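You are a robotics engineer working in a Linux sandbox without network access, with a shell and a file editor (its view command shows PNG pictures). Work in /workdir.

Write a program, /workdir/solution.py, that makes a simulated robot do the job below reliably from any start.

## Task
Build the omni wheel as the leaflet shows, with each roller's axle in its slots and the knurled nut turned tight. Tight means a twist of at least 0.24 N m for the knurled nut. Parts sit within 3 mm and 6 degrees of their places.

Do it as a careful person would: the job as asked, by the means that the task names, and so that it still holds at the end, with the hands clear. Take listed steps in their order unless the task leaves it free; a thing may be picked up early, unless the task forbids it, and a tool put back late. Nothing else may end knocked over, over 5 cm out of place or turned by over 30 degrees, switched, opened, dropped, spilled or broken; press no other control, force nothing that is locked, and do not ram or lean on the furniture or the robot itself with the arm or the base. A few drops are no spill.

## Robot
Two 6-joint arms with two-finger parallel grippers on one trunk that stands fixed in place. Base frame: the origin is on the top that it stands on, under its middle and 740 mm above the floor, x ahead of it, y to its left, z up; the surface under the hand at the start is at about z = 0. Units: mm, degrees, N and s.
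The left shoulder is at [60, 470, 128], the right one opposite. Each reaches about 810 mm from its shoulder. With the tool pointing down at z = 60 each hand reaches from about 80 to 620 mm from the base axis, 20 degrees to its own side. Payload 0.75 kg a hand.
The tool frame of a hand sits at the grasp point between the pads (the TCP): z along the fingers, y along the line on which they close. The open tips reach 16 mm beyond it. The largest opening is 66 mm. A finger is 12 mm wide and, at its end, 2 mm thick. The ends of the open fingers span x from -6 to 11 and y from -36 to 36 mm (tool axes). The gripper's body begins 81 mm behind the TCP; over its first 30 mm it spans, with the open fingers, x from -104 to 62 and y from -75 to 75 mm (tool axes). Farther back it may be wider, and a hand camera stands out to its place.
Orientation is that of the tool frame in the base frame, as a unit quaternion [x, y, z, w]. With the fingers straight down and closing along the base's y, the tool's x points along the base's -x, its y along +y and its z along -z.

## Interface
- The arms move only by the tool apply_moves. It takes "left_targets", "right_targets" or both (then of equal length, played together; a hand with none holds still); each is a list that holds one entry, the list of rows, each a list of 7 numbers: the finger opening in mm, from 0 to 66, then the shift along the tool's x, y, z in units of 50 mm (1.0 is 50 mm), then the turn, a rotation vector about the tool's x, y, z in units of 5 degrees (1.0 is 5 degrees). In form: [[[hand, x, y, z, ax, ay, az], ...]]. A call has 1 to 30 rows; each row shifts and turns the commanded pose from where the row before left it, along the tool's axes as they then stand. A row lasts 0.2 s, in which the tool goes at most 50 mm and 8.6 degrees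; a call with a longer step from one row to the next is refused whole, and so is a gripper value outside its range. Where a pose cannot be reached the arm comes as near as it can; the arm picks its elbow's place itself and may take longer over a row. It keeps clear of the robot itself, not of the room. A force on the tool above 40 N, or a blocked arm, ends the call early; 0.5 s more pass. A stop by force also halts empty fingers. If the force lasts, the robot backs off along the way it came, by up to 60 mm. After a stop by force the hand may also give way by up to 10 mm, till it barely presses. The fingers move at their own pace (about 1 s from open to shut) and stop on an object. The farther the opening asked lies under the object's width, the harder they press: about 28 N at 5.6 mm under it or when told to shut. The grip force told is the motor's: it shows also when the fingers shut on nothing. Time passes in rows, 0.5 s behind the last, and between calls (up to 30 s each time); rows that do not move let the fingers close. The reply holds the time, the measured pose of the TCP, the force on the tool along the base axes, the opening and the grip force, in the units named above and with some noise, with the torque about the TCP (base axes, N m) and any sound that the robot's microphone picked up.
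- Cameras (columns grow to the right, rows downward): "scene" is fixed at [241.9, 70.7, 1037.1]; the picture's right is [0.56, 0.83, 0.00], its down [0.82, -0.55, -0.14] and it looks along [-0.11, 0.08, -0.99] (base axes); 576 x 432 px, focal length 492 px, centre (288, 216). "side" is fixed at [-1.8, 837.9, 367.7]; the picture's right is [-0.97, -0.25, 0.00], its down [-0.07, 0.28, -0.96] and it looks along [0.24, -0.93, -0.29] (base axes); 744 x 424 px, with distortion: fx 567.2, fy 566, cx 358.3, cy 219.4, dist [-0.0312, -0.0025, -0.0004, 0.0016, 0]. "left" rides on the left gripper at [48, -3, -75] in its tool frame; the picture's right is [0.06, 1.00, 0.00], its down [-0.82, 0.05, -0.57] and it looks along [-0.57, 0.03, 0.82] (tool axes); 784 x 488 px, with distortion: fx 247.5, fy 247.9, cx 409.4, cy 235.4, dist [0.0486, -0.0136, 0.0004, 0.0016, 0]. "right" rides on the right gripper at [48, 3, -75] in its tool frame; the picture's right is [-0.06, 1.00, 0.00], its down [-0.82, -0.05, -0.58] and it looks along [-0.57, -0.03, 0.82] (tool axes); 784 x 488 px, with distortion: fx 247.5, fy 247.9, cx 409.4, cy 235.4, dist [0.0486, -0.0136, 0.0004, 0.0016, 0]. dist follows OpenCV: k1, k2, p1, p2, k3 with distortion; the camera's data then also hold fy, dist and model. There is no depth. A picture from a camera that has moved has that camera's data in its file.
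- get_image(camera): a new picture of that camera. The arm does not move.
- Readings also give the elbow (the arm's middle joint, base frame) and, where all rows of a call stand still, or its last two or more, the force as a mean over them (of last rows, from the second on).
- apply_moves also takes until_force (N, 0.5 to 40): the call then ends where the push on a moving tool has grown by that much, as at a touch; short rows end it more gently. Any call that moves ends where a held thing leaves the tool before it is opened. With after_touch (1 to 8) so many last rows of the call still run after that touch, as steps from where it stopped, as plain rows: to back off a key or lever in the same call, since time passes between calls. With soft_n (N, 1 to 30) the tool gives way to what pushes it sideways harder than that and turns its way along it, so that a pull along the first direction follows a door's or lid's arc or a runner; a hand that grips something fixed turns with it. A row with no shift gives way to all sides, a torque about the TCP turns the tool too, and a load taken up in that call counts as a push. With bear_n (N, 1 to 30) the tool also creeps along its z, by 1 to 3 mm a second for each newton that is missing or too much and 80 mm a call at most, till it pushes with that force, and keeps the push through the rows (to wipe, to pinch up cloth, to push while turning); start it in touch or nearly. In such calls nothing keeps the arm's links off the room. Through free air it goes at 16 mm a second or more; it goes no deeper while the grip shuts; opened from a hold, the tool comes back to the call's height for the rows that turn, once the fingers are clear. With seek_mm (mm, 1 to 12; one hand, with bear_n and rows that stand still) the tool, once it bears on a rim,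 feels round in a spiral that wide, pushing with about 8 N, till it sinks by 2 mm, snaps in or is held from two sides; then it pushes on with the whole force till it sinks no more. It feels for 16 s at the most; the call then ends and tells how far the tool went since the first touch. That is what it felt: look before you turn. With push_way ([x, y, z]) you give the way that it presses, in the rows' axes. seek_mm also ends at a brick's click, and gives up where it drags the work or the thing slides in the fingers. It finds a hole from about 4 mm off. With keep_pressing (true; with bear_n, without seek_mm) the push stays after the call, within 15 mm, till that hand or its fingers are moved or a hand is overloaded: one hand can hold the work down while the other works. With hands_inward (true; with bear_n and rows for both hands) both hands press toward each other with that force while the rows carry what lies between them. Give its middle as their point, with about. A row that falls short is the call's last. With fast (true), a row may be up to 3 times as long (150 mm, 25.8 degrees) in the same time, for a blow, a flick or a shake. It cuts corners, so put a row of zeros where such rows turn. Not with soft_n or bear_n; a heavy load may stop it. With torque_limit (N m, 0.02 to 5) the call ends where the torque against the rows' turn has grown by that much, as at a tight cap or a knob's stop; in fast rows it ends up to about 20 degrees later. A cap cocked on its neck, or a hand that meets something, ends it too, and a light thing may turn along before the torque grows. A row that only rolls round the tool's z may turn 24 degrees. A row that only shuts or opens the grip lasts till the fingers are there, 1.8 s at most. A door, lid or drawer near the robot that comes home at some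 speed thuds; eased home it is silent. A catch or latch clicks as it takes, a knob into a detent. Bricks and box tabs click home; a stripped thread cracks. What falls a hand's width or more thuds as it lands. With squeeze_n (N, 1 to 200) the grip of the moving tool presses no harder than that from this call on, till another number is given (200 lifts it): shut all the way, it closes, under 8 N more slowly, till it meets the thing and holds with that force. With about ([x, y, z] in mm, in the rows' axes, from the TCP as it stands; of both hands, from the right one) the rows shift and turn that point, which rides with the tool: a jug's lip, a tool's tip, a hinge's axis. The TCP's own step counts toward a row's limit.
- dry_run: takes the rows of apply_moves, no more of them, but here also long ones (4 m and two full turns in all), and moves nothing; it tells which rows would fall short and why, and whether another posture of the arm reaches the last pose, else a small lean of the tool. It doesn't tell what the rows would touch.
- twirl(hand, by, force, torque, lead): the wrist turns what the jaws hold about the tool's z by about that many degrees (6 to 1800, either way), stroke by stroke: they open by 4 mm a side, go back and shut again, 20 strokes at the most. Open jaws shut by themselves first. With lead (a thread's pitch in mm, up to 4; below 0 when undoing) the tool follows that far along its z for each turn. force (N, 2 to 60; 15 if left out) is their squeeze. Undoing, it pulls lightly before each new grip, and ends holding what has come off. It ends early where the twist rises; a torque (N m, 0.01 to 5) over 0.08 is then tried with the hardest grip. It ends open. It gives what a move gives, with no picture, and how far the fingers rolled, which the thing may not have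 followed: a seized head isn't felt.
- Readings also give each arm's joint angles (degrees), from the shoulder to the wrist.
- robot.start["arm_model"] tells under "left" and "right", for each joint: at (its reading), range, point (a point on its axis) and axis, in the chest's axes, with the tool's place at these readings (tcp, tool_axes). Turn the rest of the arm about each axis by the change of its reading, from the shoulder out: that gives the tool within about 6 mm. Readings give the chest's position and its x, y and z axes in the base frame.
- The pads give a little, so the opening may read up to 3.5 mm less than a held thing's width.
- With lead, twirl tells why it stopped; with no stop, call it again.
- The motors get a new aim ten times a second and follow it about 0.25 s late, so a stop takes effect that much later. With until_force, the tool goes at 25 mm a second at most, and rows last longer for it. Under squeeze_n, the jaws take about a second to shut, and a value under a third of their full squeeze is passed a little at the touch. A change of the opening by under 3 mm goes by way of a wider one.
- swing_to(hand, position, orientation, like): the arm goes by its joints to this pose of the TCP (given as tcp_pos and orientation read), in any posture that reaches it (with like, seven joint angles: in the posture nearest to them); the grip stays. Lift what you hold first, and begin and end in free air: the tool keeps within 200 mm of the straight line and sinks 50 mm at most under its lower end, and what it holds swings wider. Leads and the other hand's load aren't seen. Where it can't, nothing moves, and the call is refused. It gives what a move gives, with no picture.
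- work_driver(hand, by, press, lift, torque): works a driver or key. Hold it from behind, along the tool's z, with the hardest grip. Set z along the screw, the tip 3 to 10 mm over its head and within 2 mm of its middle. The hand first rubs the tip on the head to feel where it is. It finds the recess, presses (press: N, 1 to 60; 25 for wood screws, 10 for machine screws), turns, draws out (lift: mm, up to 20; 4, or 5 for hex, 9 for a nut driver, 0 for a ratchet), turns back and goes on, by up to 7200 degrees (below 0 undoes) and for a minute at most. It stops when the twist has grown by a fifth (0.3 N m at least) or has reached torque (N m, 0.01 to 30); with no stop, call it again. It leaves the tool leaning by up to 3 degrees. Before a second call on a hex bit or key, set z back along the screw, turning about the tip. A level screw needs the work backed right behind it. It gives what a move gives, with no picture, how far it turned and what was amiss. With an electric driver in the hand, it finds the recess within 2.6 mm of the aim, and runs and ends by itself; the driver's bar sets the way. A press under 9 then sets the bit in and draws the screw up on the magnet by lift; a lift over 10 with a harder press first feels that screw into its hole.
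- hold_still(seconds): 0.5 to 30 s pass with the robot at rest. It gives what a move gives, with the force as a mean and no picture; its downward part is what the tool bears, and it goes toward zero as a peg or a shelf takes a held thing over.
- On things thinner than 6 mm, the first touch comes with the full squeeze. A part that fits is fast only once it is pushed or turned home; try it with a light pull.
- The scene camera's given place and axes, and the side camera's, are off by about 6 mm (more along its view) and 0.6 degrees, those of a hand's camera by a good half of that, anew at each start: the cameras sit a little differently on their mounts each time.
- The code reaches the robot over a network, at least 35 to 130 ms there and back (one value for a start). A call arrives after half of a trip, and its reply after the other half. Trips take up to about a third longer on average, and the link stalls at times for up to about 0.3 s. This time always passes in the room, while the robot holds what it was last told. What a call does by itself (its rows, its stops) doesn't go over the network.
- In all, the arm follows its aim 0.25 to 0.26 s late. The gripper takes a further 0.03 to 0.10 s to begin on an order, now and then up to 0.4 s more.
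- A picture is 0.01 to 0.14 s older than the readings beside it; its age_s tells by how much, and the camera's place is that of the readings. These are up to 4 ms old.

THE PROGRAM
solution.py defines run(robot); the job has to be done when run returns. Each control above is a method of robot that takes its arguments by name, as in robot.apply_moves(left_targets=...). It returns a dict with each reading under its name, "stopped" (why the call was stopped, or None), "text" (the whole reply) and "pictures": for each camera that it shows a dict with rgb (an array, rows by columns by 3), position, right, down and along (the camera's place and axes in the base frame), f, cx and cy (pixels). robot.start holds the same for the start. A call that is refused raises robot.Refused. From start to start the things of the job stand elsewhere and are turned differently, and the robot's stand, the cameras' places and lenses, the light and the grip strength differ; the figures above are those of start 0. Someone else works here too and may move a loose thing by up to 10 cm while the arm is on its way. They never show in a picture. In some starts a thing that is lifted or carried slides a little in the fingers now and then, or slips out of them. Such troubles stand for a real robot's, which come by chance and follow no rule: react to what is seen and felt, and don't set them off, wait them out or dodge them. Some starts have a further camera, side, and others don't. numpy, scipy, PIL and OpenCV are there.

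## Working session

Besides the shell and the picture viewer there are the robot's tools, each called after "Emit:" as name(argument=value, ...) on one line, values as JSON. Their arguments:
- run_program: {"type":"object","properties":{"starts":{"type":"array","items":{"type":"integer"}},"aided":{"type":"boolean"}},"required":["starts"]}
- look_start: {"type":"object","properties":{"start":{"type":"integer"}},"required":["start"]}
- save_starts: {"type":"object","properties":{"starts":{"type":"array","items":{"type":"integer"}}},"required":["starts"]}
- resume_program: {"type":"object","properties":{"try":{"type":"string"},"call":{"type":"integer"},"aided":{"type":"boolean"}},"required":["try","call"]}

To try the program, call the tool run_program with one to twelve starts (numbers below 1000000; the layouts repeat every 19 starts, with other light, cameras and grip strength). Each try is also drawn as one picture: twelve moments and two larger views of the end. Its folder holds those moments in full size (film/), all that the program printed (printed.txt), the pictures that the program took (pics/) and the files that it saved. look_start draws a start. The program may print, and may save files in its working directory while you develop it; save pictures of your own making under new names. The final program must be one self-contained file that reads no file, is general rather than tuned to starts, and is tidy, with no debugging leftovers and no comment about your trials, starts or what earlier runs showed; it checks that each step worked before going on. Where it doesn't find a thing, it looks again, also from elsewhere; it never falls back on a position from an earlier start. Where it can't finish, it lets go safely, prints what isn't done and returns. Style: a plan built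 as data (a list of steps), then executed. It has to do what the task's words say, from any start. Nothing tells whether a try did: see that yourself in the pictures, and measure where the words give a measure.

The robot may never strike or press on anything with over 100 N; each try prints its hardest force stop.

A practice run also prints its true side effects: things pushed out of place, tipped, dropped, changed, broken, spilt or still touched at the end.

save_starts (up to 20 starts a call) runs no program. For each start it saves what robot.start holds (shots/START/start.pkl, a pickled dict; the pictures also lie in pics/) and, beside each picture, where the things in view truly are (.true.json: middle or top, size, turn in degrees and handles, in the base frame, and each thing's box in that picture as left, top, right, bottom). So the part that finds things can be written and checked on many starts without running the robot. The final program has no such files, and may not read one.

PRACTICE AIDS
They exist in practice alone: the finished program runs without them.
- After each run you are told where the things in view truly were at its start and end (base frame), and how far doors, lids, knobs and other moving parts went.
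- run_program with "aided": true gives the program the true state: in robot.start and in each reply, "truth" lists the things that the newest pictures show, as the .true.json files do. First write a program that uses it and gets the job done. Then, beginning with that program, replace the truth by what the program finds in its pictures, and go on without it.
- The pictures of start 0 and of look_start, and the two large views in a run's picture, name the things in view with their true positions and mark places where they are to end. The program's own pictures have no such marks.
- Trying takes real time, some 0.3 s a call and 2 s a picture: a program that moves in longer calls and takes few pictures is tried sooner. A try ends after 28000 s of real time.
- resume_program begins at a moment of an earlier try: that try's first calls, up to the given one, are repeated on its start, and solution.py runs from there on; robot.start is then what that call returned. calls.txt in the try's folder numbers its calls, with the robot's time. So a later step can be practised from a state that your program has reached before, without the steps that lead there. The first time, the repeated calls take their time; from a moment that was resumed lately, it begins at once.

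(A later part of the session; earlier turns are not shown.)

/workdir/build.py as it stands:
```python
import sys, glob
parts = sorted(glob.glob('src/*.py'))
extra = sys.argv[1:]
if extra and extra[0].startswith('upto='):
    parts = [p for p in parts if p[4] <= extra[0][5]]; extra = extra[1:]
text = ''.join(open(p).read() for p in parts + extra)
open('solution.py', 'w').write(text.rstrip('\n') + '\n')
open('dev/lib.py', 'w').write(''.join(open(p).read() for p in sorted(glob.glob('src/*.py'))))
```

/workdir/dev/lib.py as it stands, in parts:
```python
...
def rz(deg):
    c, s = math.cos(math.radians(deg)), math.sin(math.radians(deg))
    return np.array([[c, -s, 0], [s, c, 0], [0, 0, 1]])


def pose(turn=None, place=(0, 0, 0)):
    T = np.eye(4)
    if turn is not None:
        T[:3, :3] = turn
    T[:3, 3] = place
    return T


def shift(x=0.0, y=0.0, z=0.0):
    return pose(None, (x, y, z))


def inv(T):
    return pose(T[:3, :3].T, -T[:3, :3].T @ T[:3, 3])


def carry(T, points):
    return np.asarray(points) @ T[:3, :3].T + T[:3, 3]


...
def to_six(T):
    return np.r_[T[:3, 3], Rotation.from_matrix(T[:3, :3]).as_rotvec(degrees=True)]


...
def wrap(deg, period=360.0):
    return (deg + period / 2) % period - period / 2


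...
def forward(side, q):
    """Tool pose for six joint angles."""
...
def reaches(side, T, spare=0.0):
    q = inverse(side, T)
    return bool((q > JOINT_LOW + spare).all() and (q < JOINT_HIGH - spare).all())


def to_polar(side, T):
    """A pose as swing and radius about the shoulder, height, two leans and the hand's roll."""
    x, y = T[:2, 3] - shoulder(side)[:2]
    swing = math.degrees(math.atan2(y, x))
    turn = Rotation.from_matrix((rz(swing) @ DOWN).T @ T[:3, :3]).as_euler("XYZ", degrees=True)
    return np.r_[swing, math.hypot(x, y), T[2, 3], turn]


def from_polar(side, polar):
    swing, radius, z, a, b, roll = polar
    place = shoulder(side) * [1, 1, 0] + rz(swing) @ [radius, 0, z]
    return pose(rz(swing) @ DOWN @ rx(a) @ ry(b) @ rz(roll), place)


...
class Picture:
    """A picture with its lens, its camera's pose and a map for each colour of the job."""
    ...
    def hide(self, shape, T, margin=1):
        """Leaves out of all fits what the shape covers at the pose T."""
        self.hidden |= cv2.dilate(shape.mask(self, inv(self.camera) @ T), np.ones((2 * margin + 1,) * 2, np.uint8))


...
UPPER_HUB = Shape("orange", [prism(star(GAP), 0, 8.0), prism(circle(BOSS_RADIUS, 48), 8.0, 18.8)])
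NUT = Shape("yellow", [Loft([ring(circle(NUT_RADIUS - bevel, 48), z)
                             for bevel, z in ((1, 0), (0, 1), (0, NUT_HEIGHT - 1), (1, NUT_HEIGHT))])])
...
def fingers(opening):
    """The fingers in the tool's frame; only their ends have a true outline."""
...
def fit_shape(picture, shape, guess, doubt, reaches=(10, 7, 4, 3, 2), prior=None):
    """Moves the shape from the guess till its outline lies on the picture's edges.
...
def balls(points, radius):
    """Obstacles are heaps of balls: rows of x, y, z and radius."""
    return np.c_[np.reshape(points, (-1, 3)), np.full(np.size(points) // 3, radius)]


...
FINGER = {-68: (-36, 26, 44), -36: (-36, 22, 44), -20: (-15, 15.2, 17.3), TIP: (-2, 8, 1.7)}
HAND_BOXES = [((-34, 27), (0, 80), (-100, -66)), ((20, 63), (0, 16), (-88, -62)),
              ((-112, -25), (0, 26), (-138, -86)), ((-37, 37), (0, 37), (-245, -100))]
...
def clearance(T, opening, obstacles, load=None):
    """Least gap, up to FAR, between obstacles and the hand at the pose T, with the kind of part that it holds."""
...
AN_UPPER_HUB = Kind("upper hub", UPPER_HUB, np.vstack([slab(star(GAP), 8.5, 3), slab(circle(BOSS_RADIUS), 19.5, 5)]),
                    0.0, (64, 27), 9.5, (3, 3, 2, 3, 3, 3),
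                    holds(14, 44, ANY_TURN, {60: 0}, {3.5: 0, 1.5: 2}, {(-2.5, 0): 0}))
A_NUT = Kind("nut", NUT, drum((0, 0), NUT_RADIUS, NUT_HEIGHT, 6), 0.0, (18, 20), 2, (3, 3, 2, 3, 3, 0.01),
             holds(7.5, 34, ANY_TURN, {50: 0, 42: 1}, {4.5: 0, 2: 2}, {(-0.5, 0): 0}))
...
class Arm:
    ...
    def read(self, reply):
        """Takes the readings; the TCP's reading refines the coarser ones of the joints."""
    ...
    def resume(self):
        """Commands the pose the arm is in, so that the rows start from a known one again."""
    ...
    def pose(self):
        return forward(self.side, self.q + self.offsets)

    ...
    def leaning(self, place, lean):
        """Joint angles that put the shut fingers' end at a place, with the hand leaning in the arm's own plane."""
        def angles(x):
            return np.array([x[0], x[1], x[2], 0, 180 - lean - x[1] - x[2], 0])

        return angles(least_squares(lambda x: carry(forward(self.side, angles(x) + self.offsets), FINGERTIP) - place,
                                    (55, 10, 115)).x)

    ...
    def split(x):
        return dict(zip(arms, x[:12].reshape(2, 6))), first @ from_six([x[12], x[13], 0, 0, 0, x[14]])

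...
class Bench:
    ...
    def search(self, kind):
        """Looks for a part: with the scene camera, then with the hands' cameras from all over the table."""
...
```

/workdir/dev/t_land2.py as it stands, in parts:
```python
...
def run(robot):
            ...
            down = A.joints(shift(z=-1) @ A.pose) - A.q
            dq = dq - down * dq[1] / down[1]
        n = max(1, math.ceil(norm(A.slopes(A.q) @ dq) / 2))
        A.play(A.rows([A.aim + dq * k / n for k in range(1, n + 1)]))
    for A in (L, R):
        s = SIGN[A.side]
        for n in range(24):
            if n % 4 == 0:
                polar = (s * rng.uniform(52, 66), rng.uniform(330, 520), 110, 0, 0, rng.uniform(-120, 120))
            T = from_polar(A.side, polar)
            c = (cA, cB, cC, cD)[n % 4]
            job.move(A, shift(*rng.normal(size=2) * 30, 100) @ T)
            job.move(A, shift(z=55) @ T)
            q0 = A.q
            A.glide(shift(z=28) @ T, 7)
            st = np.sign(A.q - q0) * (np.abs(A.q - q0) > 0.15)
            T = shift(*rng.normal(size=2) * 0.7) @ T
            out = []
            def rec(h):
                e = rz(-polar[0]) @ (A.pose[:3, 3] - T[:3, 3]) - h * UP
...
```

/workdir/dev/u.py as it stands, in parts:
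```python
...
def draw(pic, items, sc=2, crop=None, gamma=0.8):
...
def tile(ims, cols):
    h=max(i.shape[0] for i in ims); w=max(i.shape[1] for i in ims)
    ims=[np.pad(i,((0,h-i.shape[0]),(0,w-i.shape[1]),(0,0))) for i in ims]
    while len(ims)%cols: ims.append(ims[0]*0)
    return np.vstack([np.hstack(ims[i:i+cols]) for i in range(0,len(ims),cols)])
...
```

```bash
cd /workdir && python3 - <<'EOF'
import sys; sys.path.insert(0,'dev')
from lib import *
for r in (440,480,500,520,550):
    print(r,[ (z, reaches('left', from_polar('left',(-60,r,z,0,0,0)))) for z in (110,150,165,180,210)])
EOF
sed -i 's/rng.uniform(330, 520), 110, 0, 0/rng.uniform(330, 520), 85, 0, 0/; s/job.move(A, shift(\*rng.normal(size=2) \* 30, 100) @ T)/job.move(A, from_polar(A.side, (polar[0] + rng.normal() * 5, min(polar[1] + rng.normal() * 40, 480), 165, 0, 0, polar[5])))/' dev/t_land2.py && python3 build.py dev/t_land2.py && grep -n "165, 0, 0" solution.py
```

```text
440 [(110, True), (150, True), (165, True), (180, True), (210, True)]
480 [(110, True), (150, True), (165, True), (180, True), (210, True)]
500 [(110, True), (150, True), (165, True), (180, True), (210, True)]
520 [(110, True), (150, True), (165, True), (180, True), (210, False)]
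550 [(110, True), (150, False), (165, False), (180, False), (210, False)]
1831:            job.move(A, from_polar(A.side, (polar[0] + rng.normal() * 5, min(polar[1] + rng.normal() * 40, 480), 165, 0, 0, polar[5])))
```

Emit:
run_program(starts=[4,23,42])

```text
start 4: the program ran to its end; ended at 928 s after 681 calls; force stops 0; side effects: none; picture: runs/026_start4/film.png
truly, at the start (base frame, mm): lower hub middle [323.0, 7.0, 23.0], turned 22.0 degrees; roller middle [93.0, 149.0, 12.0], turned 86.0 degrees; roller middle [336.0, 121.0, 12.0], turned -11.0 degrees; roller middle [191.0, 48.0, 12.0], turned 12.0 degrees; roller middle [345.0, 355.0, 12.0], turned 32.0 degrees; roller middle [203.0, 359.0, 12.0], turned -53.0 degrees; roller middle [424.0, 209.0, 12.0], turned -71.0 degrees; upper hub middle [310.0, -191.0, 10.0], turned -37.0 degrees; knurled nut middle [313.0, -312.0, 8.0], turned 82.0 degrees; roller holder middle [305.0, 230.0, 10.0], turned -90.0 degrees; leaflet middle [587.0, 16.0, 133.0], turned -85.0 degrees; parts bin middle [590.0, 500.0, 63.0], turned -90.0 degrees
truly, at the end (base frame, mm): lower hub middle [323.0, 7.0, 23.0], turned 22.0 degrees; roller middle [93.0, 149.0, 12.0], turned 86.0 degrees; roller middle [336.0, 121.0, 12.0], turned -11.0 degrees; roller middle [191.0, 48.0, 12.0], turned 12.0 degrees; roller middle [345.0, 355.0, 12.0], turned 32.0 degrees; roller middle [203.0, 359.0, 12.0], turned -53.0 degrees; roller middle [424.0, 209.0, 12.0], turned -71.0 degrees; upper hub middle [310.0, -191.0, 10.0], turned -37.0 degrees; knurled nut middle [313.0, -312.0, 8.0], turned 82.0 degrees; leaflet middle [587.0, 16.0, 133.0], turned -85.0 degrees; roller holder middle [305.0, 230.0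, 10.0], turned -90.0 degrees; parts bin middle [590.0, 500.0, 63.0], turned -90.0 degrees
rom here)
60 90 520 [30, 30, 30, 30, 30, 30, 30, 30, 30, 30, 30, 30, 28, 23, 19, 15, 12, 9, 7, 6, 5, 3, -3, -9, -12, -12, -12]
     left hand would fall short: row 29 (row 29: the arm would meet the robot's body; short by 8.0 mm and 1.0 degrees; no clear posture reaches the last pose from here)
60 135 470 [30, 30, 30, 30, 30, 30, 30, 30, 30, 30, 30, 30, 30, 27, 21, 15, 10, 4, -2, -7, -12, -12, -12, -13, -18, -22, -24]
     left hand would fall short: row 25, 26, 27, 28, 29 (row 25: the arm would meet the robot's body; short by 3.0 mm and 0.0 degrees; no clear posture reaches the last pose from here)
60 135 520 [30, 30, 30, 30, 30, 30, 30, 30, 30, 30, 30, 28, 23, 17, 11, 5, 0, -5, -10, -15, -19, -22, -24, -24, -24, -24, -24]
     left hand would fall short: row 24, 25, 26, 27, 28, 29 (row 24: the arm would meet the robot's body; short by 8.0 mm and 1.0 degrees; no clear posture reaches the last pose from here; it does with the tool turned by [-10.0, 11.0, 0.0] degrees about the base axes)
60 -45 470 [30, 30, 30, 30, 30, 30, 30, 30, 30, 30, 30, 30, 30, 30, 30, 29, 23, 17, 12, 7, 2, -3, -8, -12, -12, -12, -14]
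     left hand would fall short: row 24, 25, 26, 27, 28, 29 (row 24: the arm would meet the robot's body; short by 4.0 mm and 0.0 degrees; no clear posture reaches the last pose from here)
60 -45 520 [30, 30, 30, 30, 30, 30, 30, 30, 30, 30, 30, 30, 30, 30, 30, 30, 29, 25, 21, 18, 15, 10, 4, -1, -6, -11, -15]
     every row is in reach
60 -90 470 [30, 30, 30, 30, 30, 30, 30, 30, 30, 30, 30, 30, 30, 30, 29, 24, 20, 17, 14, 8, 2, -4, -10, -16, -21, -24, -24]
     left hand would fall short: row 27, 28, 29 (row 27: the arm would meet the robot's body; short by 8.0 mm and 1.0 degrees; no clear posture reaches the last pose from here)
60 -90 520 [30, 30, 30, 30, 30, 30, 30, 30, 30, 30, 30, 30, 30, 30, 30, 30, 30, 28, 25, 21, 19, 17, 11, 5, -1, -7, -12]
     left hand would fall short: row 28, 29 (row 28: the arm would meet the robot's body; short by 8.0 mm and 1.0 degrees; no clear posture reaches the last pose from here)
right miss [1.73 0.13 6.4 ]
stop False None
right miss [ 1.34 -0.08  6.  ]
30 0.03999727931982995
   0.019998640247474966
   0.0
   0.00999931951413309
30 0.039996720649311444
   0.029996882235437186
   0.029996879703571837
   0.04999589711977808
-30 -0.029998079093332054
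   -0.009999179812176988
   -0.02999754092952863
   -0.03999672046241481
-30 -0.00999919999439996
   -0.03999640177752191
   -0.039997681180279236
   -0.039996799987199946

start 23: the program ran to its end; ended at 870 s after 626 calls; force stops 0; side effects: none; picture: runs/026_start23/film.png
truly, at the start (base frame, mm): lower hub middle [323.0, 8.0, 23.0], turned 22.0 degrees; roller middle [93.0, 150.0, 12.0], turned 86.0 degrees; roller middle [336.0, 121.0, 12.0], turned -11.0 degrees; roller middle [191.0, 48.0, 12.0], turned 12.0 degrees; roller middle [345.0, 355.0, 12.0], turned 32.0 degrees; roller middle [203.0, 359.0, 12.0], turned -53.0 degrees; roller middle [424.0, 210.0, 12.0], turned -71.0 degrees; upper hub middle [311.0, -191.0, 10.0], turned -37.0 degrees; knurled nut middle [313.0, -312.0, 8.0], turned 82.0 degrees; leaflet middle [587.0, 17.0, 133.0], turned -85.0 degrees; roller holder middle [305.0, 230.0, 10.0], turned -90.0 degrees
truly, at the end (base frame, mm): lower hub middle [323.0, 8.0, 23.0], turned 22.0 degrees; roller middle [93.0, 150.0, 12.0], turned 86.0 degrees; roller middle [336.0, 121.0, 12.0], turned -11.0 degrees; roller middle [191.0, 48.0, 12.0], turned 12.0 degrees; roller middle [345.0, 355.0, 12.0], turned 32.0 degrees; roller middle [203.0, 359.0, 12.0], turned -53.0 degrees; roller middle [424.0, 210.0, 12.0], turned -71.0 degrees; upper hub middle [311.0, -191.0, 10.0], turned -37.0 degrees; knurled nut middle [313.0, -312.0, 8.0], turned 82.0 degrees; leaflet middle [587.0, 17.0, 133.0], turned -85.0 degrees; roller holder middle [305.0, 230.0, 10.0], turned -90.0 degrees; parts bin middle [590.0, 500.0, 63.0], turned -90.0 degrees
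se from here)
60 90 520 [30, 30, 30, 30, 30, 30, 30, 30, 30, 30, 30, 30, 28, 23, 19, 15, 12, 9, 7, 6, 5, 3, -3, -9, -12, -12, -12]
     left hand would fall short: row 29 (row 29: the arm would meet the robot's body; short by 8.0 mm and 1.0 degrees; no clear posture reaches the last pose from here)
60 135 470 [30, 30, 30, 30, 30, 30, 30, 30, 30, 30, 30, 30, 30, 27, 21, 15, 10, 4, -2, -7, -12, -12, -12, -13, -18, -22, -24]
     left hand would fall short: row 25, 26, 27, 28, 29 (row 25: the arm would meet the robot's body; short by 3.0 mm and 0.0 degrees; no clear posture reaches the last pose from here)
60 135 520 [30, 30, 30, 30, 30, 30, 30, 30, 30, 30, 30, 28, 23, 17, 11, 5, 0, -5, -10, -15, -19, -22, -24, -24, -24, -24, -24]
     left hand would fall short: row 24, 25, 26, 27, 28, 29 (row 24: the arm would meet the robot's body; short by 8.0 mm and 1.0 degrees; no clear posture reaches the last pose from here; it does with the tool turned by [-10.0, 11.0, 0.0] degrees about the base axes)
60 -45 470 [30, 30, 30, 30, 30, 30, 30, 30, 30, 30, 30, 30, 30, 30, 30, 29, 23, 17, 12, 7, 2, -3, -8, -12, -12, -12, -14]
     left hand would fall short: row 24, 25, 26, 27, 28, 29 (row 24: the arm would meet the robot's body; short by 4.0 mm and 0.0 degrees; no clear posture reaches the last pose from here)
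60 -45 520 [30, 30, 30, 30, 30, 30, 30, 30, 30, 30, 30, 30, 30, 30, 30, 30, 29, 25, 21, 18, 15, 10, 4, -1, -6, -11, -15]
     every row is in reach
60 -90 470 [30, 30, 30, 30, 30, 30, 30, 30, 30, 30, 30, 30, 30, 30, 29, 24, 20, 17, 14, 8, 2, -4, -10, -16, -21, -24, -24]
     left hand would fall short: row 27, 28, 29 (row 27: the arm would meet the robot's body; short by 8.0 mm and 1.0 degrees; no clear posture reaches the last pose from here)
60 -90 520 [30, 30, 30, 30, 30, 30, 30, 30, 30, 30, 30, 30, 30, 30, 30, 30, 30, 28, 25, 21, 19, 17, 11, 5, -1, -7, -12]
     left hand would fall short: row 28, 29 (row 28: the arm would meet the robot's body; short by 8.0 mm and 1.0 degrees; no clear posture reaches the last pose from here)
right miss [1.35 1.5  5.8 ]
stop False None
right miss [1.05 0.73 6.5 ]
30 0.0799916781858445
   0.02999688062387522
   0.009999320474987982
   0.019998361661275468
30 0.01999840031513793
   0.009998939890808755
   0.0
   0.03999704250499828
-30 -0.06999425734114895
   -0.019998359624353975
   -0.03999672219612859
   -0.009998939263849111
-30 -0.05999507997047981
   -0.009999180328688195
   -0.019998640172698076
   -0.029997960536378935

start 42: the program ran to its end; ended at 906 s after 624 calls; force stops 0; side effects: none; picture: runs/026_start42/film.png
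truly, at the start (base frame, mm): lower hub middle [323.0, 8.0, 23.0], turned 22.0 degrees; roller middle [93.0, 150.0, 12.0], turned 86.0 degrees; roller middle [336.0, 121.0, 12.0], turned -11.0 degrees; roller middle [191.0, 48.0, 12.0], turned 12.0 degrees; roller middle [345.0, 355.0, 12.0], turned 32.0 degrees; roller middle [203.0, 359.0, 12.0], turned -53.0 degrees; roller middle [424.0, 210.0, 12.0], turned -71.0 degrees; upper hub middle [311.0, -191.0, 10.0], turned -37.0 degrees; knurled nut middle [313.0, -312.0, 8.0], turned 82.0 degrees; roller holder middle [305.0, 230.0, 10.0], turned -90.0 degrees; leaflet middle [587.0, 17.0, 133.0], turned -85.0 degrees
truly, at the end (base frame, mm): lower hub middle [323.0, 8.0, 23.0], turned 22.0 degrees; roller middle [93.0, 150.0, 12.0], turned 86.0 degrees; roller middle [336.0, 121.0, 12.0], turned -11.0 degrees; roller middle [191.0, 48.0, 12.0], turned 12.0 degrees; roller middle [345.0, 355.0, 12.0], turned 32.0 degrees; roller middle [203.0, 359.0, 12.0], turned -53.0 degrees; roller middle [424.0, 210.0, 12.0], turned -71.0 degrees; upper hub middle [311.0, -191.0, 10.0], turned -37.0 degrees; knurled nut middle [313.0, -312.0, 8.0], turned 82.0 degrees; leaflet middle [587.0, 17.0, 133.0], turned -85.0 degrees; roller holder middle [305.0, 230.0, 10.0], turned -90.0 degrees; parts bin middle [590.0, 500.0, 63.0], turned -90.0 degrees
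ose from here)
60 90 520 [30, 30, 30, 30, 30, 30, 30, 30, 30, 30, 30, 30, 28, 23, 19, 15, 12, 9, 7, 6, 5, 3, -3, -9, -12, -12, -12]
     left hand would fall short: row 29 (row 29: the arm would meet the robot's body; short by 8.0 mm and 1.0 degrees; no clear posture reaches the last pose from here)
60 135 470 [30, 30, 30, 30, 30, 30, 30, 30, 30, 30, 30, 30, 30, 27, 21, 15, 10, 4, -2, -7, -12, -12, -12, -13, -18, -22, -24]
     left hand would fall short: row 25, 26, 27, 28, 29 (row 25: the arm would meet the robot's body; short by 4.0 mm and 0.0 degrees; no clear posture reaches the last pose from here)
60 135 520 [30, 30, 30, 30, 30, 30, 30, 30, 30, 30, 30, 28, 23, 17, 11, 5, 0, -5, -10, -15, -19, -22, -24, -24, -24, -24, -24]
     left hand would fall short: row 24, 25, 26, 27, 28, 29 (row 24: the arm would meet the robot's body; short by 9.0 mm and 1.0 degrees; no clear posture reaches the last pose from here; it does with the tool turned by [-10.0, 11.0, 0.0] degrees about the base axes)
60 -45 470 [30, 30, 30, 30, 30, 30, 30, 30, 30, 30, 30, 30, 30, 30, 30, 29, 23, 17, 12, 7, 2, -3, -8, -12, -12, -12, -14]
     left hand would fall short: row 24, 25, 26, 27, 28, 29 (row 24: the arm would meet the robot's body; short by 5.0 mm and 1.0 degrees; no clear posture reaches the last pose from here)
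60 -45 520 [30, 30, 30, 30, 30, 30, 30, 30, 30, 30, 30, 30, 30, 30, 30, 30, 29, 25, 21, 18, 15, 10, 4, -1, -6, -11, -15]
     every row is in reach
60 -90 470 [30, 30, 30, 30, 30, 30, 30, 30, 30, 30, 30, 30, 30, 30, 29, 24, 20, 17, 14, 8, 2, -4, -10, -16, -21, -24, -24]
     left hand would fall short: row 27, 28, 29 (row 27: the arm would meet the robot's body; short by 9.0 mm and 1.0 degrees; no clear posture reaches the last pose from here)
60 -90 520 [30, 30, 30, 30, 30, 30, 30, 30, 30, 30, 30, 30, 30, 30, 30, 30, 30, 28, 25, 21, 19, 17, 11, 5, -1, -7, -12]
     left hand would fall short: row 28, 29 (row 28: the arm would meet the robot's body; short by 9.0 mm and 1.0 degrees; no clear posture reaches the last pose from here)
right miss [1.47 0.8  6.2 ]
stop False None
right miss [1.55 0.75 6.2 ]
30 0.039996719150259916
   0.0
   0.01999872125444939
   0.009999499953495673
30 0.009999500090983443
   0.009999359278547644
   0.02999825897976214
   0.05999652041059155
-30 -0.019998999970999156
   -0.0699965004374453
   -0.029997960008159963
   -0.019998640483987706
-30 -0.0699963599235584
   -0.03999799960592235
   -0.009999319904786669
   -0.00999920021514213
```

```bash
cd /workdir && cat > dev/an26.py <<'EOF'
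from u import *
import sys
run=sys.argv[1]
R={}
for f in sorted(glob.glob(f'runs/{run}_start*/log.pkl')):
    for side,c,polar,out in pickle.load(open(f,'rb')):
        R.setdefault(c,[]).append((f,side,polar,np.array(out)))
for c,L in R.items():
    print('ctrl',c,'n',len(L),'steps',np.mean([len(o) for *_,o in L]))
    for h in sorted({r[0] for r in L[0][3]},reverse=True):
        E=np.array([o[o[:,0]==h][-1,1:4] for *_,o in L])
        print('  h %4.1f'%h,'rms',np.sqrt((E**2).mean(0)),'max',np.abs(E).max(0),'mean',E.mean(0))
EOF
python3 dev/an26.py 026; head -18 runs/026_start4/printed.txt | cut -c1-220
```

```text
ctrl 0 n 36 steps 10.083333333333334
  h 28.0 rms [1.02 1.48 3.45] max [2.72 3.87 5.9 ] mean [0.03 0.44 3.13]
  h 22.0 rms [0.47 0.89 0.73] max [1.07 2.18 1.8 ] mean [ 0.21  0.31 -0.4 ]
  h 17.0 rms [0.41 0.64 0.64] max [0.89 1.55 1.6 ] mean [0.03 0.2  0.04]
  h 14.0 rms [0.44 0.32 1.26] max [1.24 0.57 3.7 ] mean [-0.12 -0.   -0.69]
  h 10.0 rms [0.57 0.39 0.67] max [1.32 0.79 1.8 ] mean [-0.05 -0.05  0.22]
  h  7.0 rms [0.44 0.31 1.5 ] max [1.05 0.61 3.6 ] mean [-0.16 -0.09 -0.95]
  h  3.5 rms [0.71 0.29 0.85] max [1.87 0.52 2.1 ] mean [-0.06 -0.1   0.37]
  h  0.5 rms [0.69 0.41 0.79] max [2.12 0.98 1.9 ] mean [ 0.14 -0.18  0.42]
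ctrl 1 n 36 steps 9.222222222222221
  h 28.0 rms [0.97 1.3  3.5 ] max [2.21 2.98 6.8 ] mean [-0.29 -0.15  3.26]
  h 22.0 rms [0.57 0.83 1.42] max [1.36 2.51 6.7 ] mean [-0.15  0.02 -0.65]
  h 17.0 rms [0.35 0.43 0.73] max [0.8  0.81 3.  ] mean [-0.12  0.05 -0.12]
  h 14.0 rms [0.29 0.35 1.26] max [0.52 1.09 5.6 ] mean [-0.04  0.1  -0.45]
  h 10.0 rms [0.49 0.55 0.73] max [1.23 1.73 1.8 ] mean [0.08 0.15 0.29]
  h  7.0 rms [0.33 0.27 2.  ] max [0.83 0.53 7.8 ] mean [ 0.   -0.07 -1.03]
  h  3.5 rms [0.48 0.42 0.96] max [1.1  1.05 4.4 ] mean [ 0.01 -0.06  0.02]
  h  0.5 rms [0.53 0.45 0.83] max [1.94 1.36 2.7 ] mean [-0.03  0.08  0.17]
ctrl 2 n 36 steps 9.777777777777779
  h 28.0 rms [1.1  1.37 3.55] max [3.03 3.85 6.1 ] mean [-0.05 -0.02  3.26]
  h 22.0 rms [0.51 0.65 0.62] max [1.09 1.43 1.3 ] mean [-0.07 -0.08 -0.4 ]
  h 17.0 rms [0.44 0.48 0.85] max [1.   1.17 2.2 ] mean [-0.15 -0.1  -0.03]
  h 14.0 rms [0.45 0.28 1.72] max [1.4  0.65 4.2 ] mean [-0.1  -0.03 -0.89]
  h 10.0 rms [0.59 0.33 0.85] max [1.34 1.09 2.7 ] mean [-0.06  0.05  0.07]
  h  7.0 rms [0.35 0.26 2.46] max [0.79 0.75 7.2 ] mean [ 0.    0.04 -1.46]
  h  3.5 rms [0.48 0.34 1.02] max [1.53 0.98 3.8 ] mean [-0.04 -0.01 -0.16]
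  h  0.5 rms [0.56 0.28 0.8 ] max [1.31 0.92 1.8 ] mean [0.1  0.01 0.25]
ctrl 3 n 36 steps 9.88888888888889
  h 28.0 rms [0.92 1.25 3.56] max [2.1  3.19 7.8 ] mean [0.23 0.43 3.19]
  h 22.0 rms [0.51 0.8  0.9 ] max [1.32 1.6  2.8 ] mean [-0.    0.37 -0.48]
  h 17.0 rms [0.42 0.61 0.58] max [0.9  1.54 1.2 ] mean [0.02 0.29 0.17]
  h 14.0 rms [0.39 0.34 1.66] max [1.05 0.82 3.8 ] mean [-0.22  0.02 -0.92]
  h 10.0 rms [0.46 0.32 0.68] max [0.87 0.58 1.6 ] mean [ 0.02 -0.14  0.22]
  h  7.0 rms [0.45 0.38 2.46] max [1.11 0.89 7.2 ] mean [-0.14 -0.13 -1.29]
  h  3.5 rms [0.75 0.41 1.62] max [2.54 1.07 7.6 ] mean [-0.03 -0.11 -0.31]
  h  0.5 rms [0.58 0.38 1.25] max [2.45 0.89 4.9 ] mean [ 0.   -0.1   0.04]
left miss [ 0.3  -0.53 -2.8 ] lead [ 0.12  0.63  0.59  0.16 -0.72  0.6 ]
 resume sag [0.21 1.11 0.6 ] t: 413.2|left_tcp_pos: [299.9, 130.1, 212.9]|left_orientation: [0.465, 0.885, -0.001, 0.002]|left_ft_force: [0.3, -2.1, 4.1]|left_ft_torque: [0.21, 0.
left miss [ 1.41 -0.36  6.1 ] lead [ 0.12 -0.37  0.28  0.07 -0.53  0.1 ]
 resume sag [0.18 0.26 0.8 ] 
left miss [0.   0.24 6.  ] lead [ 0.26 -0.61  0.66  0.09 -0.67  0.1 ]
right miss [ 1.68  0.41 -7.3 ] lead [ 0.17  1.31  0.5  -0.3  -1.    0.2 ]
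 resume sag [ 0.1  -0.06  1.3 ] t: 846.5|left_tcp_pos: [270.2, 471.4, 247.2]|left_orientation: [-0.003, 1.0, 0.001, -0.007]|left_ft_force: [-0.2, -0.8, -0.9]|left_ft_torque: [-0.01, 
right miss [1.64 1.05 6.6 ] lead [ 0.14 -0.22 -0.04 -0.23 -0.16  0.1 ]
 resume sag [-0.13  0.19  1.6 ] 
right miss [1.77 0.35 6.5 ] lead [ 0.05 -0.14 -0.14 -0.01 -0.06 -0.  ]
20 0 470 [30, 30, 30, 30, 30, 30, 30, 30, 30, 29, 25, 20, 14, 8, 2, -4, -10, -12, -12, -13, -19, -24, -24, -24, -24, -24, -24]
     left hand would fall short: row 20, 21, 22, 23, 24, 25, 26, 27, 28, 29 (row 20: the arm would meet the robot's body; short by 5.0 mm and 1.0 degrees; no clear posture reaches the last pose from here)
20 0 520 [30, 30, 30, 30, 30, 30, 30, 30, 30, 30, 30, 30, 26, 21, 15, 9, 4, 0, -5, -8, -11, -12, -12, -12, -12, -12, -12]
     left hand would fall short: row 23, 24, 25, 26, 27, 28, 29 (row 23: the arm would meet the robot's body; short by 7.0 mm and 1.0 degrees; no clear posture reaches the last pose from here)
20 45 470 [30, 30, 30, 30, 30, 30, 30, 30, 30, 30, 25, 20, 14, 8, 2, -3, -7, -10, -10, -12, -12, -12, -12, -12, -16, -19, -23]
     left hand would fall short: row 21, 22, 23, 24, 25, 26, 27, 28, 29 (row 21: the arm would meet the robot's body; short by 5.0 mm and 1.0 degrees; no clear posture reaches the last pose from here)
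20 45 520 [30, 30, 30, 30, 30, 30, 30, 30, 30, 30, 30, 27, 23, 17, 11, 5, 0, -6, -11, -12, -12, -12, -16, -21, -24, -24, -24]
     left hand would fall short: row 22, 23, 24, 25, 26, 27, 28, 29 (row 22: the arm would meet the robot's body; short by 3.0 mm and 0.0 degrees; no clear posture reaches the last pose from here)
```

```bash
cd /workdir && python3 - <<'EOF'
import re
L=open('runs/026_start4/printed.txt').read().split('\n')
for a,b in zip(L,L[1:]):
    m=re.match(r'(\d+) (-?\d+) (\d+) \[(.*)\]',a)
    if m:
        c=[int(x) for x in m[4].split(',')]
        r=re.search(r'short: row (\d+)',b)
        if r:
            i=int(r[1])-3
            print(m[1],m[2],m[3],'last ok gap',c[i-1],'first bad',c[i],re.search(r'\((.*?)(; no|\))',b)[1][:90])
        else: print(m[1],m[2],m[3],'ok till',c[-1])
EOF
```

```text
20 0 470 last ok gap -10 first bad -12 row 20: the arm would meet the robot's body; short by 5.0 mm and 1.0 degrees
20 0 520 last ok gap -8 first bad -11 row 23: the arm would meet the robot's body; short by 7.0 mm and 1.0 degrees
20 45 470 last ok gap -10 first bad -10 row 21: the arm would meet the robot's body; short by 5.0 mm and 1.0 degrees
20 45 520 last ok gap -11 first bad -12 row 22: the arm would meet the robot's body; short by 3.0 mm and 0.0 degrees
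20 90 470 last ok gap -15 first bad -21 row 18: the arm would meet the robot's body; short by 8.0 mm and 1.0 degrees
20 90 520 last ok gap -10 first bad -10 row 26: the arm would meet the robot's body; short by 5.0 mm and 1.0 degrees
20 135 470 last ok gap -10 first bad -10 row 22: the arm would meet the robot's body; short by 5.0 mm and 1.0 degrees
20 135 520 last ok gap -21 first bad -23 row 22: the arm would meet the robot's body; short by 10.0 mm and 1.0 degrees
20 -45 470 last ok gap -1 first bad -6 row 22: the arm would meet the robot's body; short by 4.0 mm and 0.0 degrees
20 -45 520 last ok gap -12 first bad -12 row 26: the arm would meet the robot's body; short by 5.0 mm and 1.0 degrees
20 -90 470 last ok gap -12 first bad -12 row 24: the arm would meet the robot's body; short by 9.0 mm and 1.0 degrees
20 -90 520 last ok gap -2 first bad -7 row 26: the arm would meet the robot's body; short by 5.0 mm and 1.0 degrees
60 0 470 last ok gap -9 first bad -13 row 23: the arm would meet the robot's body; short by 6.0 mm and 1.0 degrees
60 0 520 last ok gap -9 first bad -11 row 27: the arm would meet the robot's body; short by 10.0 mm and 1.0 degrees
60 45 470 last ok gap -12 first bad -12 row 25: the arm would meet the robot's body; short by 6.0 mm and 1.0 degrees
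60 45 520 last ok gap -12 first bad -15 row 26: the arm would meet the robot's body; short by 7.0 mm and 1.0 degrees
60 90 470 last ok gap -13 first bad -19 row 20: the arm would meet the robot's body; short by 6.0 mm and 1.0 degrees
60 90 520 last ok gap -12 first bad -12 row 29: the arm would meet the robot's body; short by 8.0 mm and 1.0 degrees
60 135 470 last ok gap -12 first bad -12 row 25: the arm would meet the robot's body; short by 3.0 mm and 0.0 degrees
60 135 520 last ok gap -19 first bad -22 row 24: the arm would meet the robot's body; short by 8.0 mm and 1.0 degrees
60 -45 470 last ok gap 2 first bad -3 row 24: the arm would meet the robot's body; short by 4.0 mm and 0.0 degrees
60 -45 520 ok till -15
60 -90 470 last ok gap -16 first bad -21 row 27: the arm would meet the robot's body; short by 8.0 mm and 1.0 degrees
60 -90 520 last ok gap -1 first bad -7 row 28: the arm would meet the robot's body; short by 8.0 mm and 1.0 degrees
```

```bash
cd /workdir
sed -n 20,40p dev/u.py; grep -n -E "see_load|start_nut|add_upper|askew" runs/024_start4/trace.txt | sed -n '20,50p' | cut -c1-140; grep -n -E "see_load|start_nut|add_upper|askew" runs/024_start0/trace.txt | tail -12 | cut -c1-140
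```

```text
def truth(st):
    th={}
    for f in glob.glob(f'/workdir/shots/{st}/pics/*.true.json'):
        for t in json.load(open(f))['things']: th[(t['name'],tuple(t['centre']))]=t
    return list(th.values())
271:220   374     see_load (1.4 0.0 9.8 h180.0 t3.0) pitch 3.0
295:233   396 add_upper_hub
308:245   420       see_load (2.9 -0.0 25.9 h-149.5 t0.4) pitch 0.3
310:247   425     see_load (2.9 -0.1 25.9 h-149.4 t0.5) pitch 0.3
313:249   428     see_load (3.0 -0.0 27.4 h-145.9 t0.5) pitch 0.4
329:267   451 start_nut
340:278   470       see_load (0.2 0.0 17.4 h-149.8 t3.1) pitch -2.2
342:280   477     see_load (0.2 0.1 17.3 h-149.8 t3.1) pitch -2.1
344:282   479     see_load (-0.2 -0.0 16.6 h-149.4 t11.6) pitch -9.5
346:282   479   !! start_nut the nut sits askew in the fingers
348:285   483     see_load (0.0 0.0 17.2 h-149.9 t5.9) pitch -4.7
352:288   493         see_load (-0.2 -0.1 17.5 h-149.8 t5.7) pitch -5.3
367:298   516 start_nut
381:312   543       see_load (-0.9 0.2 17.0 h-119.8 t0.8) pitch 0.7
383:314   549     see_load (-1.2 0.1 17.2 h-119.8 t2.9) pitch -1.0
385:316   551     see_load (-1.3 -0.1 17.2 h-119.7 t3.4) pitch -2.7
266:224   391     see_load (1.5 0.0 7.4 h0.2 t0.5) pitch -0.5
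294:251   434       see_load (1.7 -0.0 6.5 h-0.5 t3.1) pitch -3.1
296:253   437     see_load (1.7 -0.0 6.4 h-0.4 t3.5) pitch -3.5
298:255   439     see_load (1.7 -0.0 6.5 h-0.4 t3.2) pitch -3.2
322:268   455 add_upper_hub
334:279   473       see_load (3.2 -0.0 28.7 h-117.6 t0.1) pitch -0.1
336:281   477     see_load (3.2 0.0 28.6 h-117.7 t0.1) pitch -0.0
339:283   480     see_load (3.2 -0.0 28.6 h-117.6 t0.1) pitch -0.1
355:301   501 start_nut
366:312   519       see_load (-0.1 0.1 19.0 h-120.0 t2.2) pitch -0.4
368:314   526     see_load (-0.3 0.0 19.1 h-120.0 t2.8) pitch -1.2
370:316   527     see_load (0.2 -0.0 18.5 h-120.0 t0.6) pitch 0.2
```

```bash
cd /workdir && cat >> dev/u.py <<'EOF'
from PIL import Image
def load(run, call):
    """picture (with fingers hidden) and log entry of a call"""
    d = glob.glob(f'/workdir/runs/{run}')[0]
    e = next(e for e in pickle.load(open(d + '/log.pkl', 'rb')) if e[0] == call)
    f = glob.glob(f'{d}/pics/{call+1:03d}_{e[1]}.png')[0]
    data = json.load(open(f[:-4] + '.json')); data = data.get('camera', data)
    data['rgb'] = np.array(Image.open(f).convert('RGB'))
    if e[1] == 'scene': return Picture(data), e
    p = Picture(data, e[3] @ e[4]); p.hide(fingers(e[5]), e[3])
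    return p, e
EOF
cat > dev/v1.py <<'EOF'
from u import *
ims=[]
for run,call,shape in (('024_start4',278,NUT),('024_start4',282,NUT),('024_start4',285,NUT),('024_start4',247,UPPER_HUB),('024_start4',249,UPPER_HUB)):
    p,e=load(run,call); held=e[7]['held']
    kind=A_NUT if shape is NUT else AN_UPPER_HUB
    f=fit_shape(p,shape,e[3]@held,kind.play,(8,5,3,2))
    print(call,to_six(inv(held)@inv(e[3])@f.pose),f.count,round(f.share,2),f.spread)
    ims.append(draw(p,[(shape,f.pose)],sc=4,crop=(330,150,490,290)) if shape is NUT else draw(p,[(shape,f.pose)],sc=2,crop=(190,110,630,390)))
cv2.imwrite('/tmp/v1.png',np.vstack([tile(ims[:3],3), np.pad(tile(ims[3:],2),((0,0),(0,160),(0,0)))]))
EOF
python3 dev/v1.py
```

```text
Traceback (most recent call last):
  File "/workdir/dev/v1.py", line 4, in <module>
    p,e=load(run,call); held=e[7]['held']
        ~~~~^^^^^^^^^^
  File "/workdir/dev/u.py", line 30, in load
    f = glob.glob(f'{d}/pics/{call+1:03d}_{e[1]}.png')[0]
        ~~~~~~~~~~~~~~~~~~~~~~~~~~~~~~~~~~~~~~~~~~~~~~^^^
IndexError: list index out of range
```

View /tmp/v1.png

```text
The path /tmp/v1.png does not exist. Please provide a valid path.
```

```bash
cd /workdir && ls runs/024_start4/pics | grep png | tr '\n' ' ' | cut -c1-2500; python3 -c "
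import sys; sys.path.insert(0,'dev')
from u import *
print([(e[0],e[1][0]) for e in pickle.load(open('runs/024_start4/log.pkl','rb'))])"
```

```text
000_left.png 000_right.png 000_scene.png 000_side.png 007_scene.png 009_left.png 012_right.png 015_left.png 017_left.png 020_left.png 022_left.png 025_left.png 027_left.png 031_right.png 034_right.png 036_right.png 039_right.png 041_right.png 044_right.png 047_scene.png 050_left.png 052_left.png 064_left.png 066_left.png 068_left.png 081_left.png 084_left.png 097_left.png 099_left.png 102_left.png 114_left.png 117_left.png 128_left.png 131_left.png 133_left.png 146_left.png 149_left.png 151_scene.png 153_left.png 156_left.png 166_left.png 168_left.png 170_left.png 182_left.png 186_right.png 197_right.png 199_right.png 201_right.png 213_right.png 216_left.png 229_left.png 232_left.png 242_right.png 252_right.png 255_right.png 257_right.png 267_right.png 271_left.png 274_right.png 284_right.png 286_right.png 288_right.png 307_right.png 309_right.png 319_right.png 321_right.png 323_right.png 326_right.png 330_right.png 338_scene.png 340_left.png 343_right.png 355_right.png 357_right.png 359_right.png 368_right.png 377_right.png 386_right.png 395_right.png 403_right.png 413_right.png 421_right.png 487_scene.png 489_left.png 491_left.png 569_scene.png 571_right.png 573_right.png 616_right.png 
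[(5, 's'), (7, 'l'), (9, 'r'), (11, 'l'), (13, 'l'), (15, 'l'), (17, 'l'), (19, 'l'), (21, 'l'), (24, 'r'), (26, 'r'), (28, 'r'), (30, 'r'), (32, 'r'), (34, 'r'), (36, 's'), (38, 'l'), (40, 'l'), (49, 'l'), (51, 'l'), (53, 'l'), (64, 'l'), (66, 'l'), (77, 'l'), (79, 'l'), (81, 'l'), (92, 'l'), (94, 'l'), (104, 'l'), (106, 'l'), (108, 'l'), (120, 'l'), (122, 'l'), (124, 's'), (126, 'l'), (128, 'l'), (137, 'l'), (139, 'l'), (141, 'l'), (152, 'l'), (155, 'r'), (165, 'r'), (167, 'r'), (169, 'r'), (180, 'r'), (183, 'l'), (195, 'l'), (197, 'l'), (206, 'r'), (216, 'r'), (218, 'r'), (220, 'r'), (230, 'r'), (233, 'l'), (236, 'r'), (245, 'r'), (247, 'r'), (249, 'r'), (267, 'r'), (269, 'r'), (278, 'r'), (280, 'r'), (282, 'r'), (285, 'r'), (288, 'r'), (296, 's'), (298, 'l'), (301, 'r'), (312, 'r'), (314, 'r'), (316, 'r'), (325, 'r'), (333, 'r'), (342, 'r'), (350, 'r'), (358, 'r'), (367, 'r'), (375, 'r'), (438, 's'), (440, 'l'), (442, 'l'), (517, 's'), (519, 'r'), (521, 'r'), (563, 'r')]
```

```bash
cd /workdir && python3 - <<'EOF'
s=open('dev/u.py').read()
s=s.replace("""    e = next(e for e in pickle.load(open(d + '/log.pkl', 'rb')) if e[0] == call)
    f = glob.glob(f'{d}/pics/{call+1:03d}_{e[1]}.png')[0]
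""","""    L = pickle.load(open(d + '/log.pkl', 'rb'))
    i, e = next((i, e) for i, e in enumerate(L) if e[0] == call)
    F = sorted((f for f in glob.glob(f'{d}/pics/*.png') if '/000_' not in f), key=lambda f: int(f.split('/')[-1].split('_')[0]))
    f = F[i]; assert f.endswith(e[1] + '.png'), (f, len(F), len(L))
""")
open('dev/u.py','w').write(s)
EOF
python3 dev/v1.py
```

```text
278 [ 0.6   0.38 -0.3   2.12 -1.99  0.  ] 60 0.82 [0.16 0.12 0.14 1.29 1.49 0.01]
282 [-0.1  -0.33  0.43 -1.89 -0.06 -0.  ] 53 0.73 [0.13 0.16 0.16 1.64 1.23 0.01]
285 [-0.34 -0.14 -0.59 -2.98  4.7  -0.  ] 62 0.85 [0.15 0.13 0.13 1.37 1.72 0.01]
247 [ 0.03 -0.04  0.04 -0.09 -0.01 -0.02] 475 0.99 [0.01 0.01 0.03 0.05 0.05 0.02]
249 [-0.08  0.03 -1.5   0.25  0.14 -3.54] 440 0.91 [0.01 0.01 0.03 0.05 0.05 0.02]
```

View /tmp/v1.png

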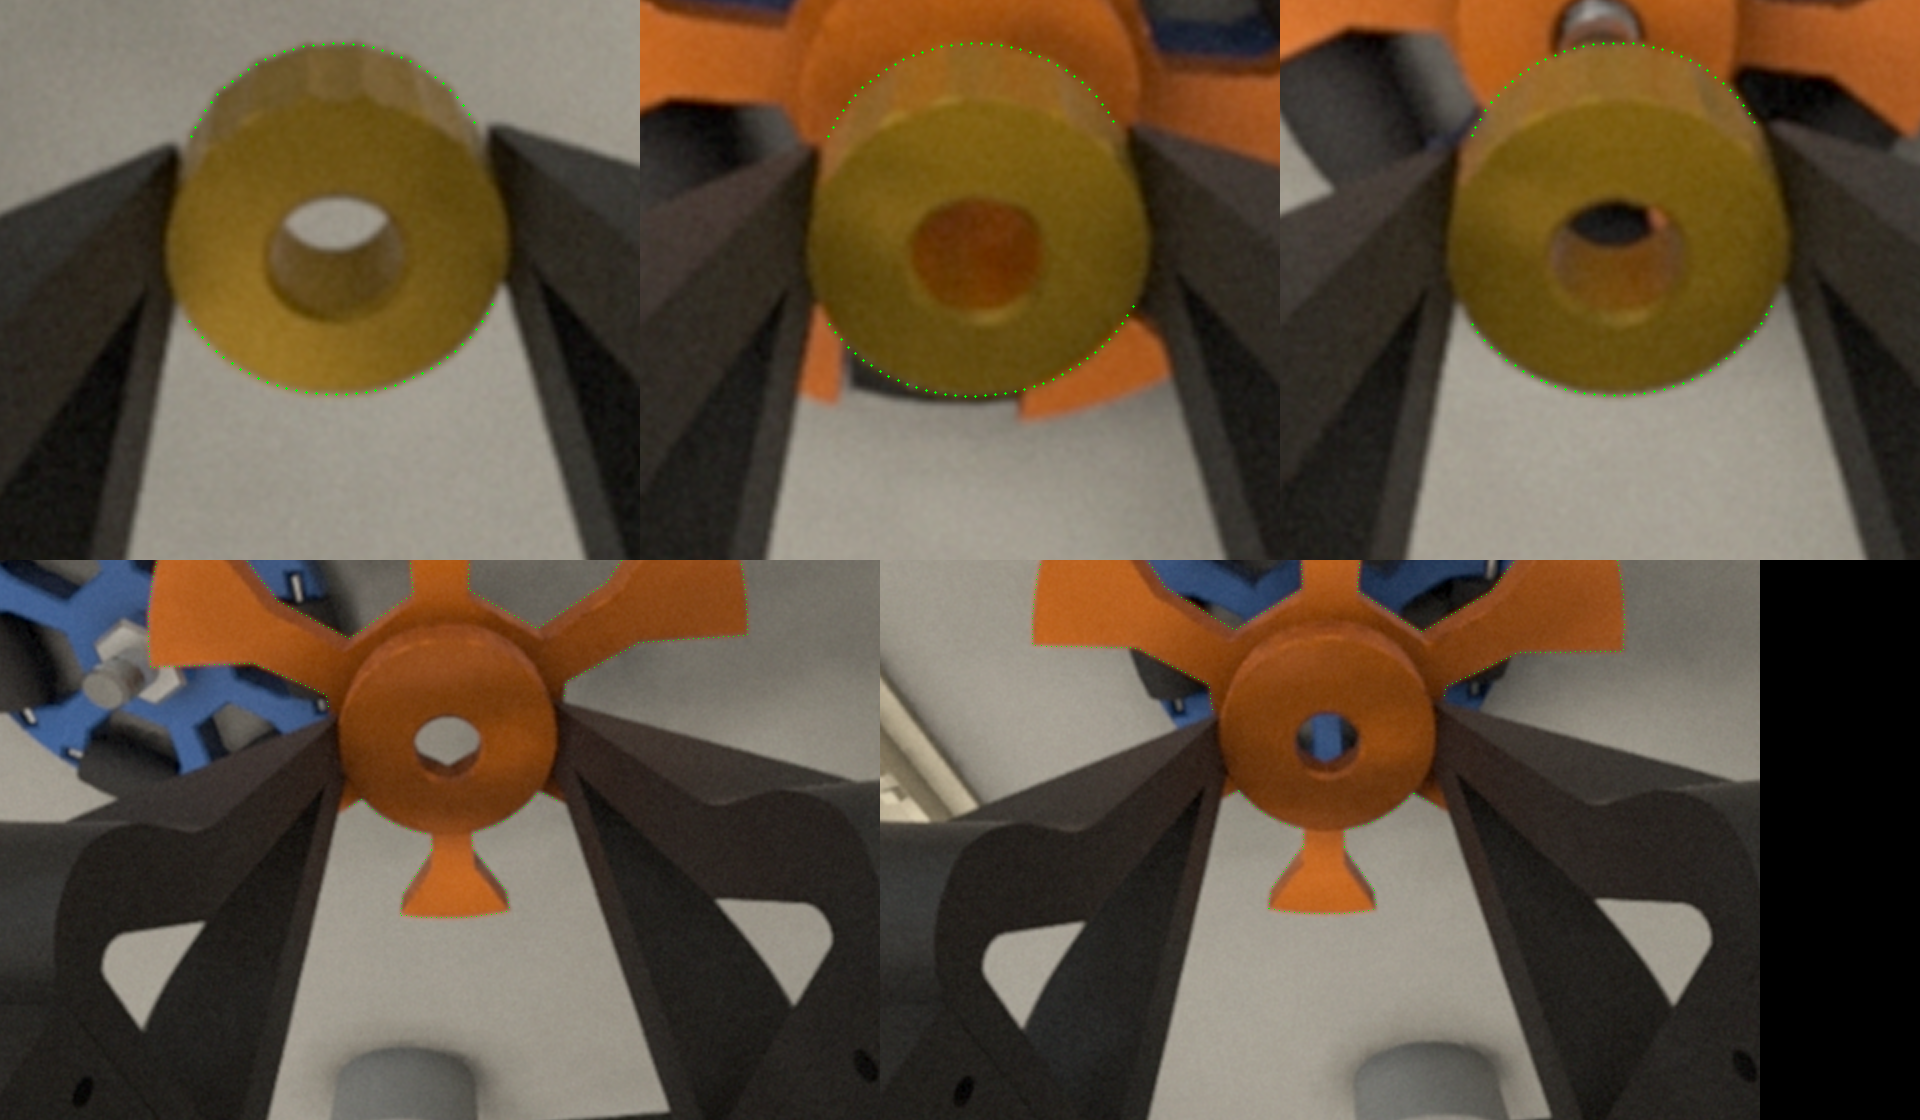

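```bash
cd /workdir && python3 build.py && cat > dev/v2.py <<'EOF'
from u import *
class Fake(Arm):
    def __init__(s,side): s.side=side; s.offsets=np.zeros(6)
def hand_points(opening):
    P=[]
    for (x0,x1),(y0,y1),(z0,z1) in HAND_BOXES:
        for x in np.linspace(x0,x1,9):
            for y in np.linspace(-y1,y1,17):
                for z in np.linspace(z0,z1,7): P.append((x,y,z))
    for z in np.linspace(-68,16,15):
        lo,hi,th=(np.interp(z,list(FINGER),c) for c in zip(*FINGER.values()))
        for x in (lo,(lo+hi)/2,hi):
            for y in (-th,0,th): P.append((x,y,z))
    return np.array(P)
H=hand_points(0)
for hub in ((320,0),(170,-20),(240,60)):
  for dsp in (-30,0,30):
    hubT=shift(*hub,0); w,h='right',Fake('left')
    d=math.degrees(math.atan2(470-hub[1],60-hub[0]))
    place=carry(hubT@pose(rz(d+dsp)),(51,0,24))
    q=h.leaning(place,50); T=forward('left',q)
    obs=balls(carry(T,H),0.1)
    facing=wrap(to_polar(w,hubT)[0]-to_polar('left',hubT)[0])
    print(hub,dsp,'facing %.0f'%facing,[ (o,round(clearance(from_polar(w,(*to_polar(w,hubT)[:2],57,0,0,facing+o)),34,obs))) for o in range(-75,76,15)])
EOF
python3 dev/v2.py; python3 -c "
import pickle; s=pickle.load(open('shots/0/start.pkl','rb')); print([j['range'] for j in s['arm_model']['left']['joints']] if 'joints' in s['arm_model']['left'] else s['arm_model']['left'])"
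```

```text
(320, 0) -30 facing 122 [(-75, 0), (-60, 0), (-45, 0), (-30, 0), (-15, 0), (0, 7), (15, 5), (30, 1), (45, 0), (60, 0), (75, 0)]
(320, 0) 0 facing 122 [(-75, 0), (-60, 0), (-45, 0), (-30, 1), (-15, 7), (0, 15), (15, 7), (30, 1), (45, 0), (60, 0), (75, 0)]
(320, 0) 30 facing 122 [(-75, 0), (-60, 0), (-45, 0), (-30, 1), (-15, 5), (0, 7), (15, 0), (30, 0), (45, 0), (60, 0), (75, 0)]
(170, -20) -30 facing 154 [(-75, 0), (-60, 0), (-45, 0), (-30, 0), (-15, 0), (0, 7), (15, 5), (30, 1), (45, 0), (60, 0), (75, 0)]
(170, -20) 0 facing 154 [(-75, 0), (-60, 0), (-45, 0), (-30, 1), (-15, 7), (0, 15), (15, 7), (30, 1), (45, 0), (60, 0), (75, 0)]
(170, -20) 30 facing 154 [(-75, 0), (-60, 0), (-45, 0), (-30, 1), (-15, 5), (0, 7), (15, 0), (30, 0), (45, 0), (60, 0), (75, 0)]
(240, 60) -30 facing 138 [(-75, 0), (-60, 0), (-45, 0), (-30, 0), (-15, 0), (0, 6), (15, 5), (30, 0), (45, 0), (60, 0), (75, 0)]
(240, 60) 0 facing 138 [(-75, 0), (-60, 0), (-45, 0), (-30, 1), (-15, 7), (0, 15), (15, 7), (30, 1), (45, 0), (60, 0), (75, 0)]
(240, 60) 30 facing 138 [(-75, 0), (-60, 0), (-45, 0), (-30, 0), (-15, 5), (0, 6), (15, 0), (30, 0), (45, 0), (60, 0), (75, 0)]
{'at': [36.59, -8.39, 0.0, 81.3, -0.03, 107.59, 36.5], 'range': [[-175.0, 175.0], [-104.0, 70.0], [0.0, 0.0], [2.0, 178.0], [-175.0, 175.0], [-105.0, 126.0], [-175.0, 175.0]], 'point': [[60.0, 470.0, -48.0], [60.0, 470.0, 0.0], [60.0, 470.0, 0.0], [72.2, 461.0, 305.5], [225.7, 347.0, 364.3], [302.4, 290.0, 393.7], [301.7, 290.6, 288.9]], 'axis': [[0.0, 0.0, -1.0], [0.5961, 0.8029, 0.0], [0.0, 0.0, 0.0], [0.5961, 0.8029, 0.0], [-0.7675, 0.5698, -0.2938], [0.5959, 0.803, 0.0005], [0.0068, -0.0057, 1.0]], 'slides': [False, False, False, False, False, False, False], 'tcp': [301.1, 291.2, 193.9], 'tool_axes': [[-1.0, 0.0006, 0.006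], [0.0006, 1.0, 0.0057], [-0.006, 0.0057, -1.0]]}
```

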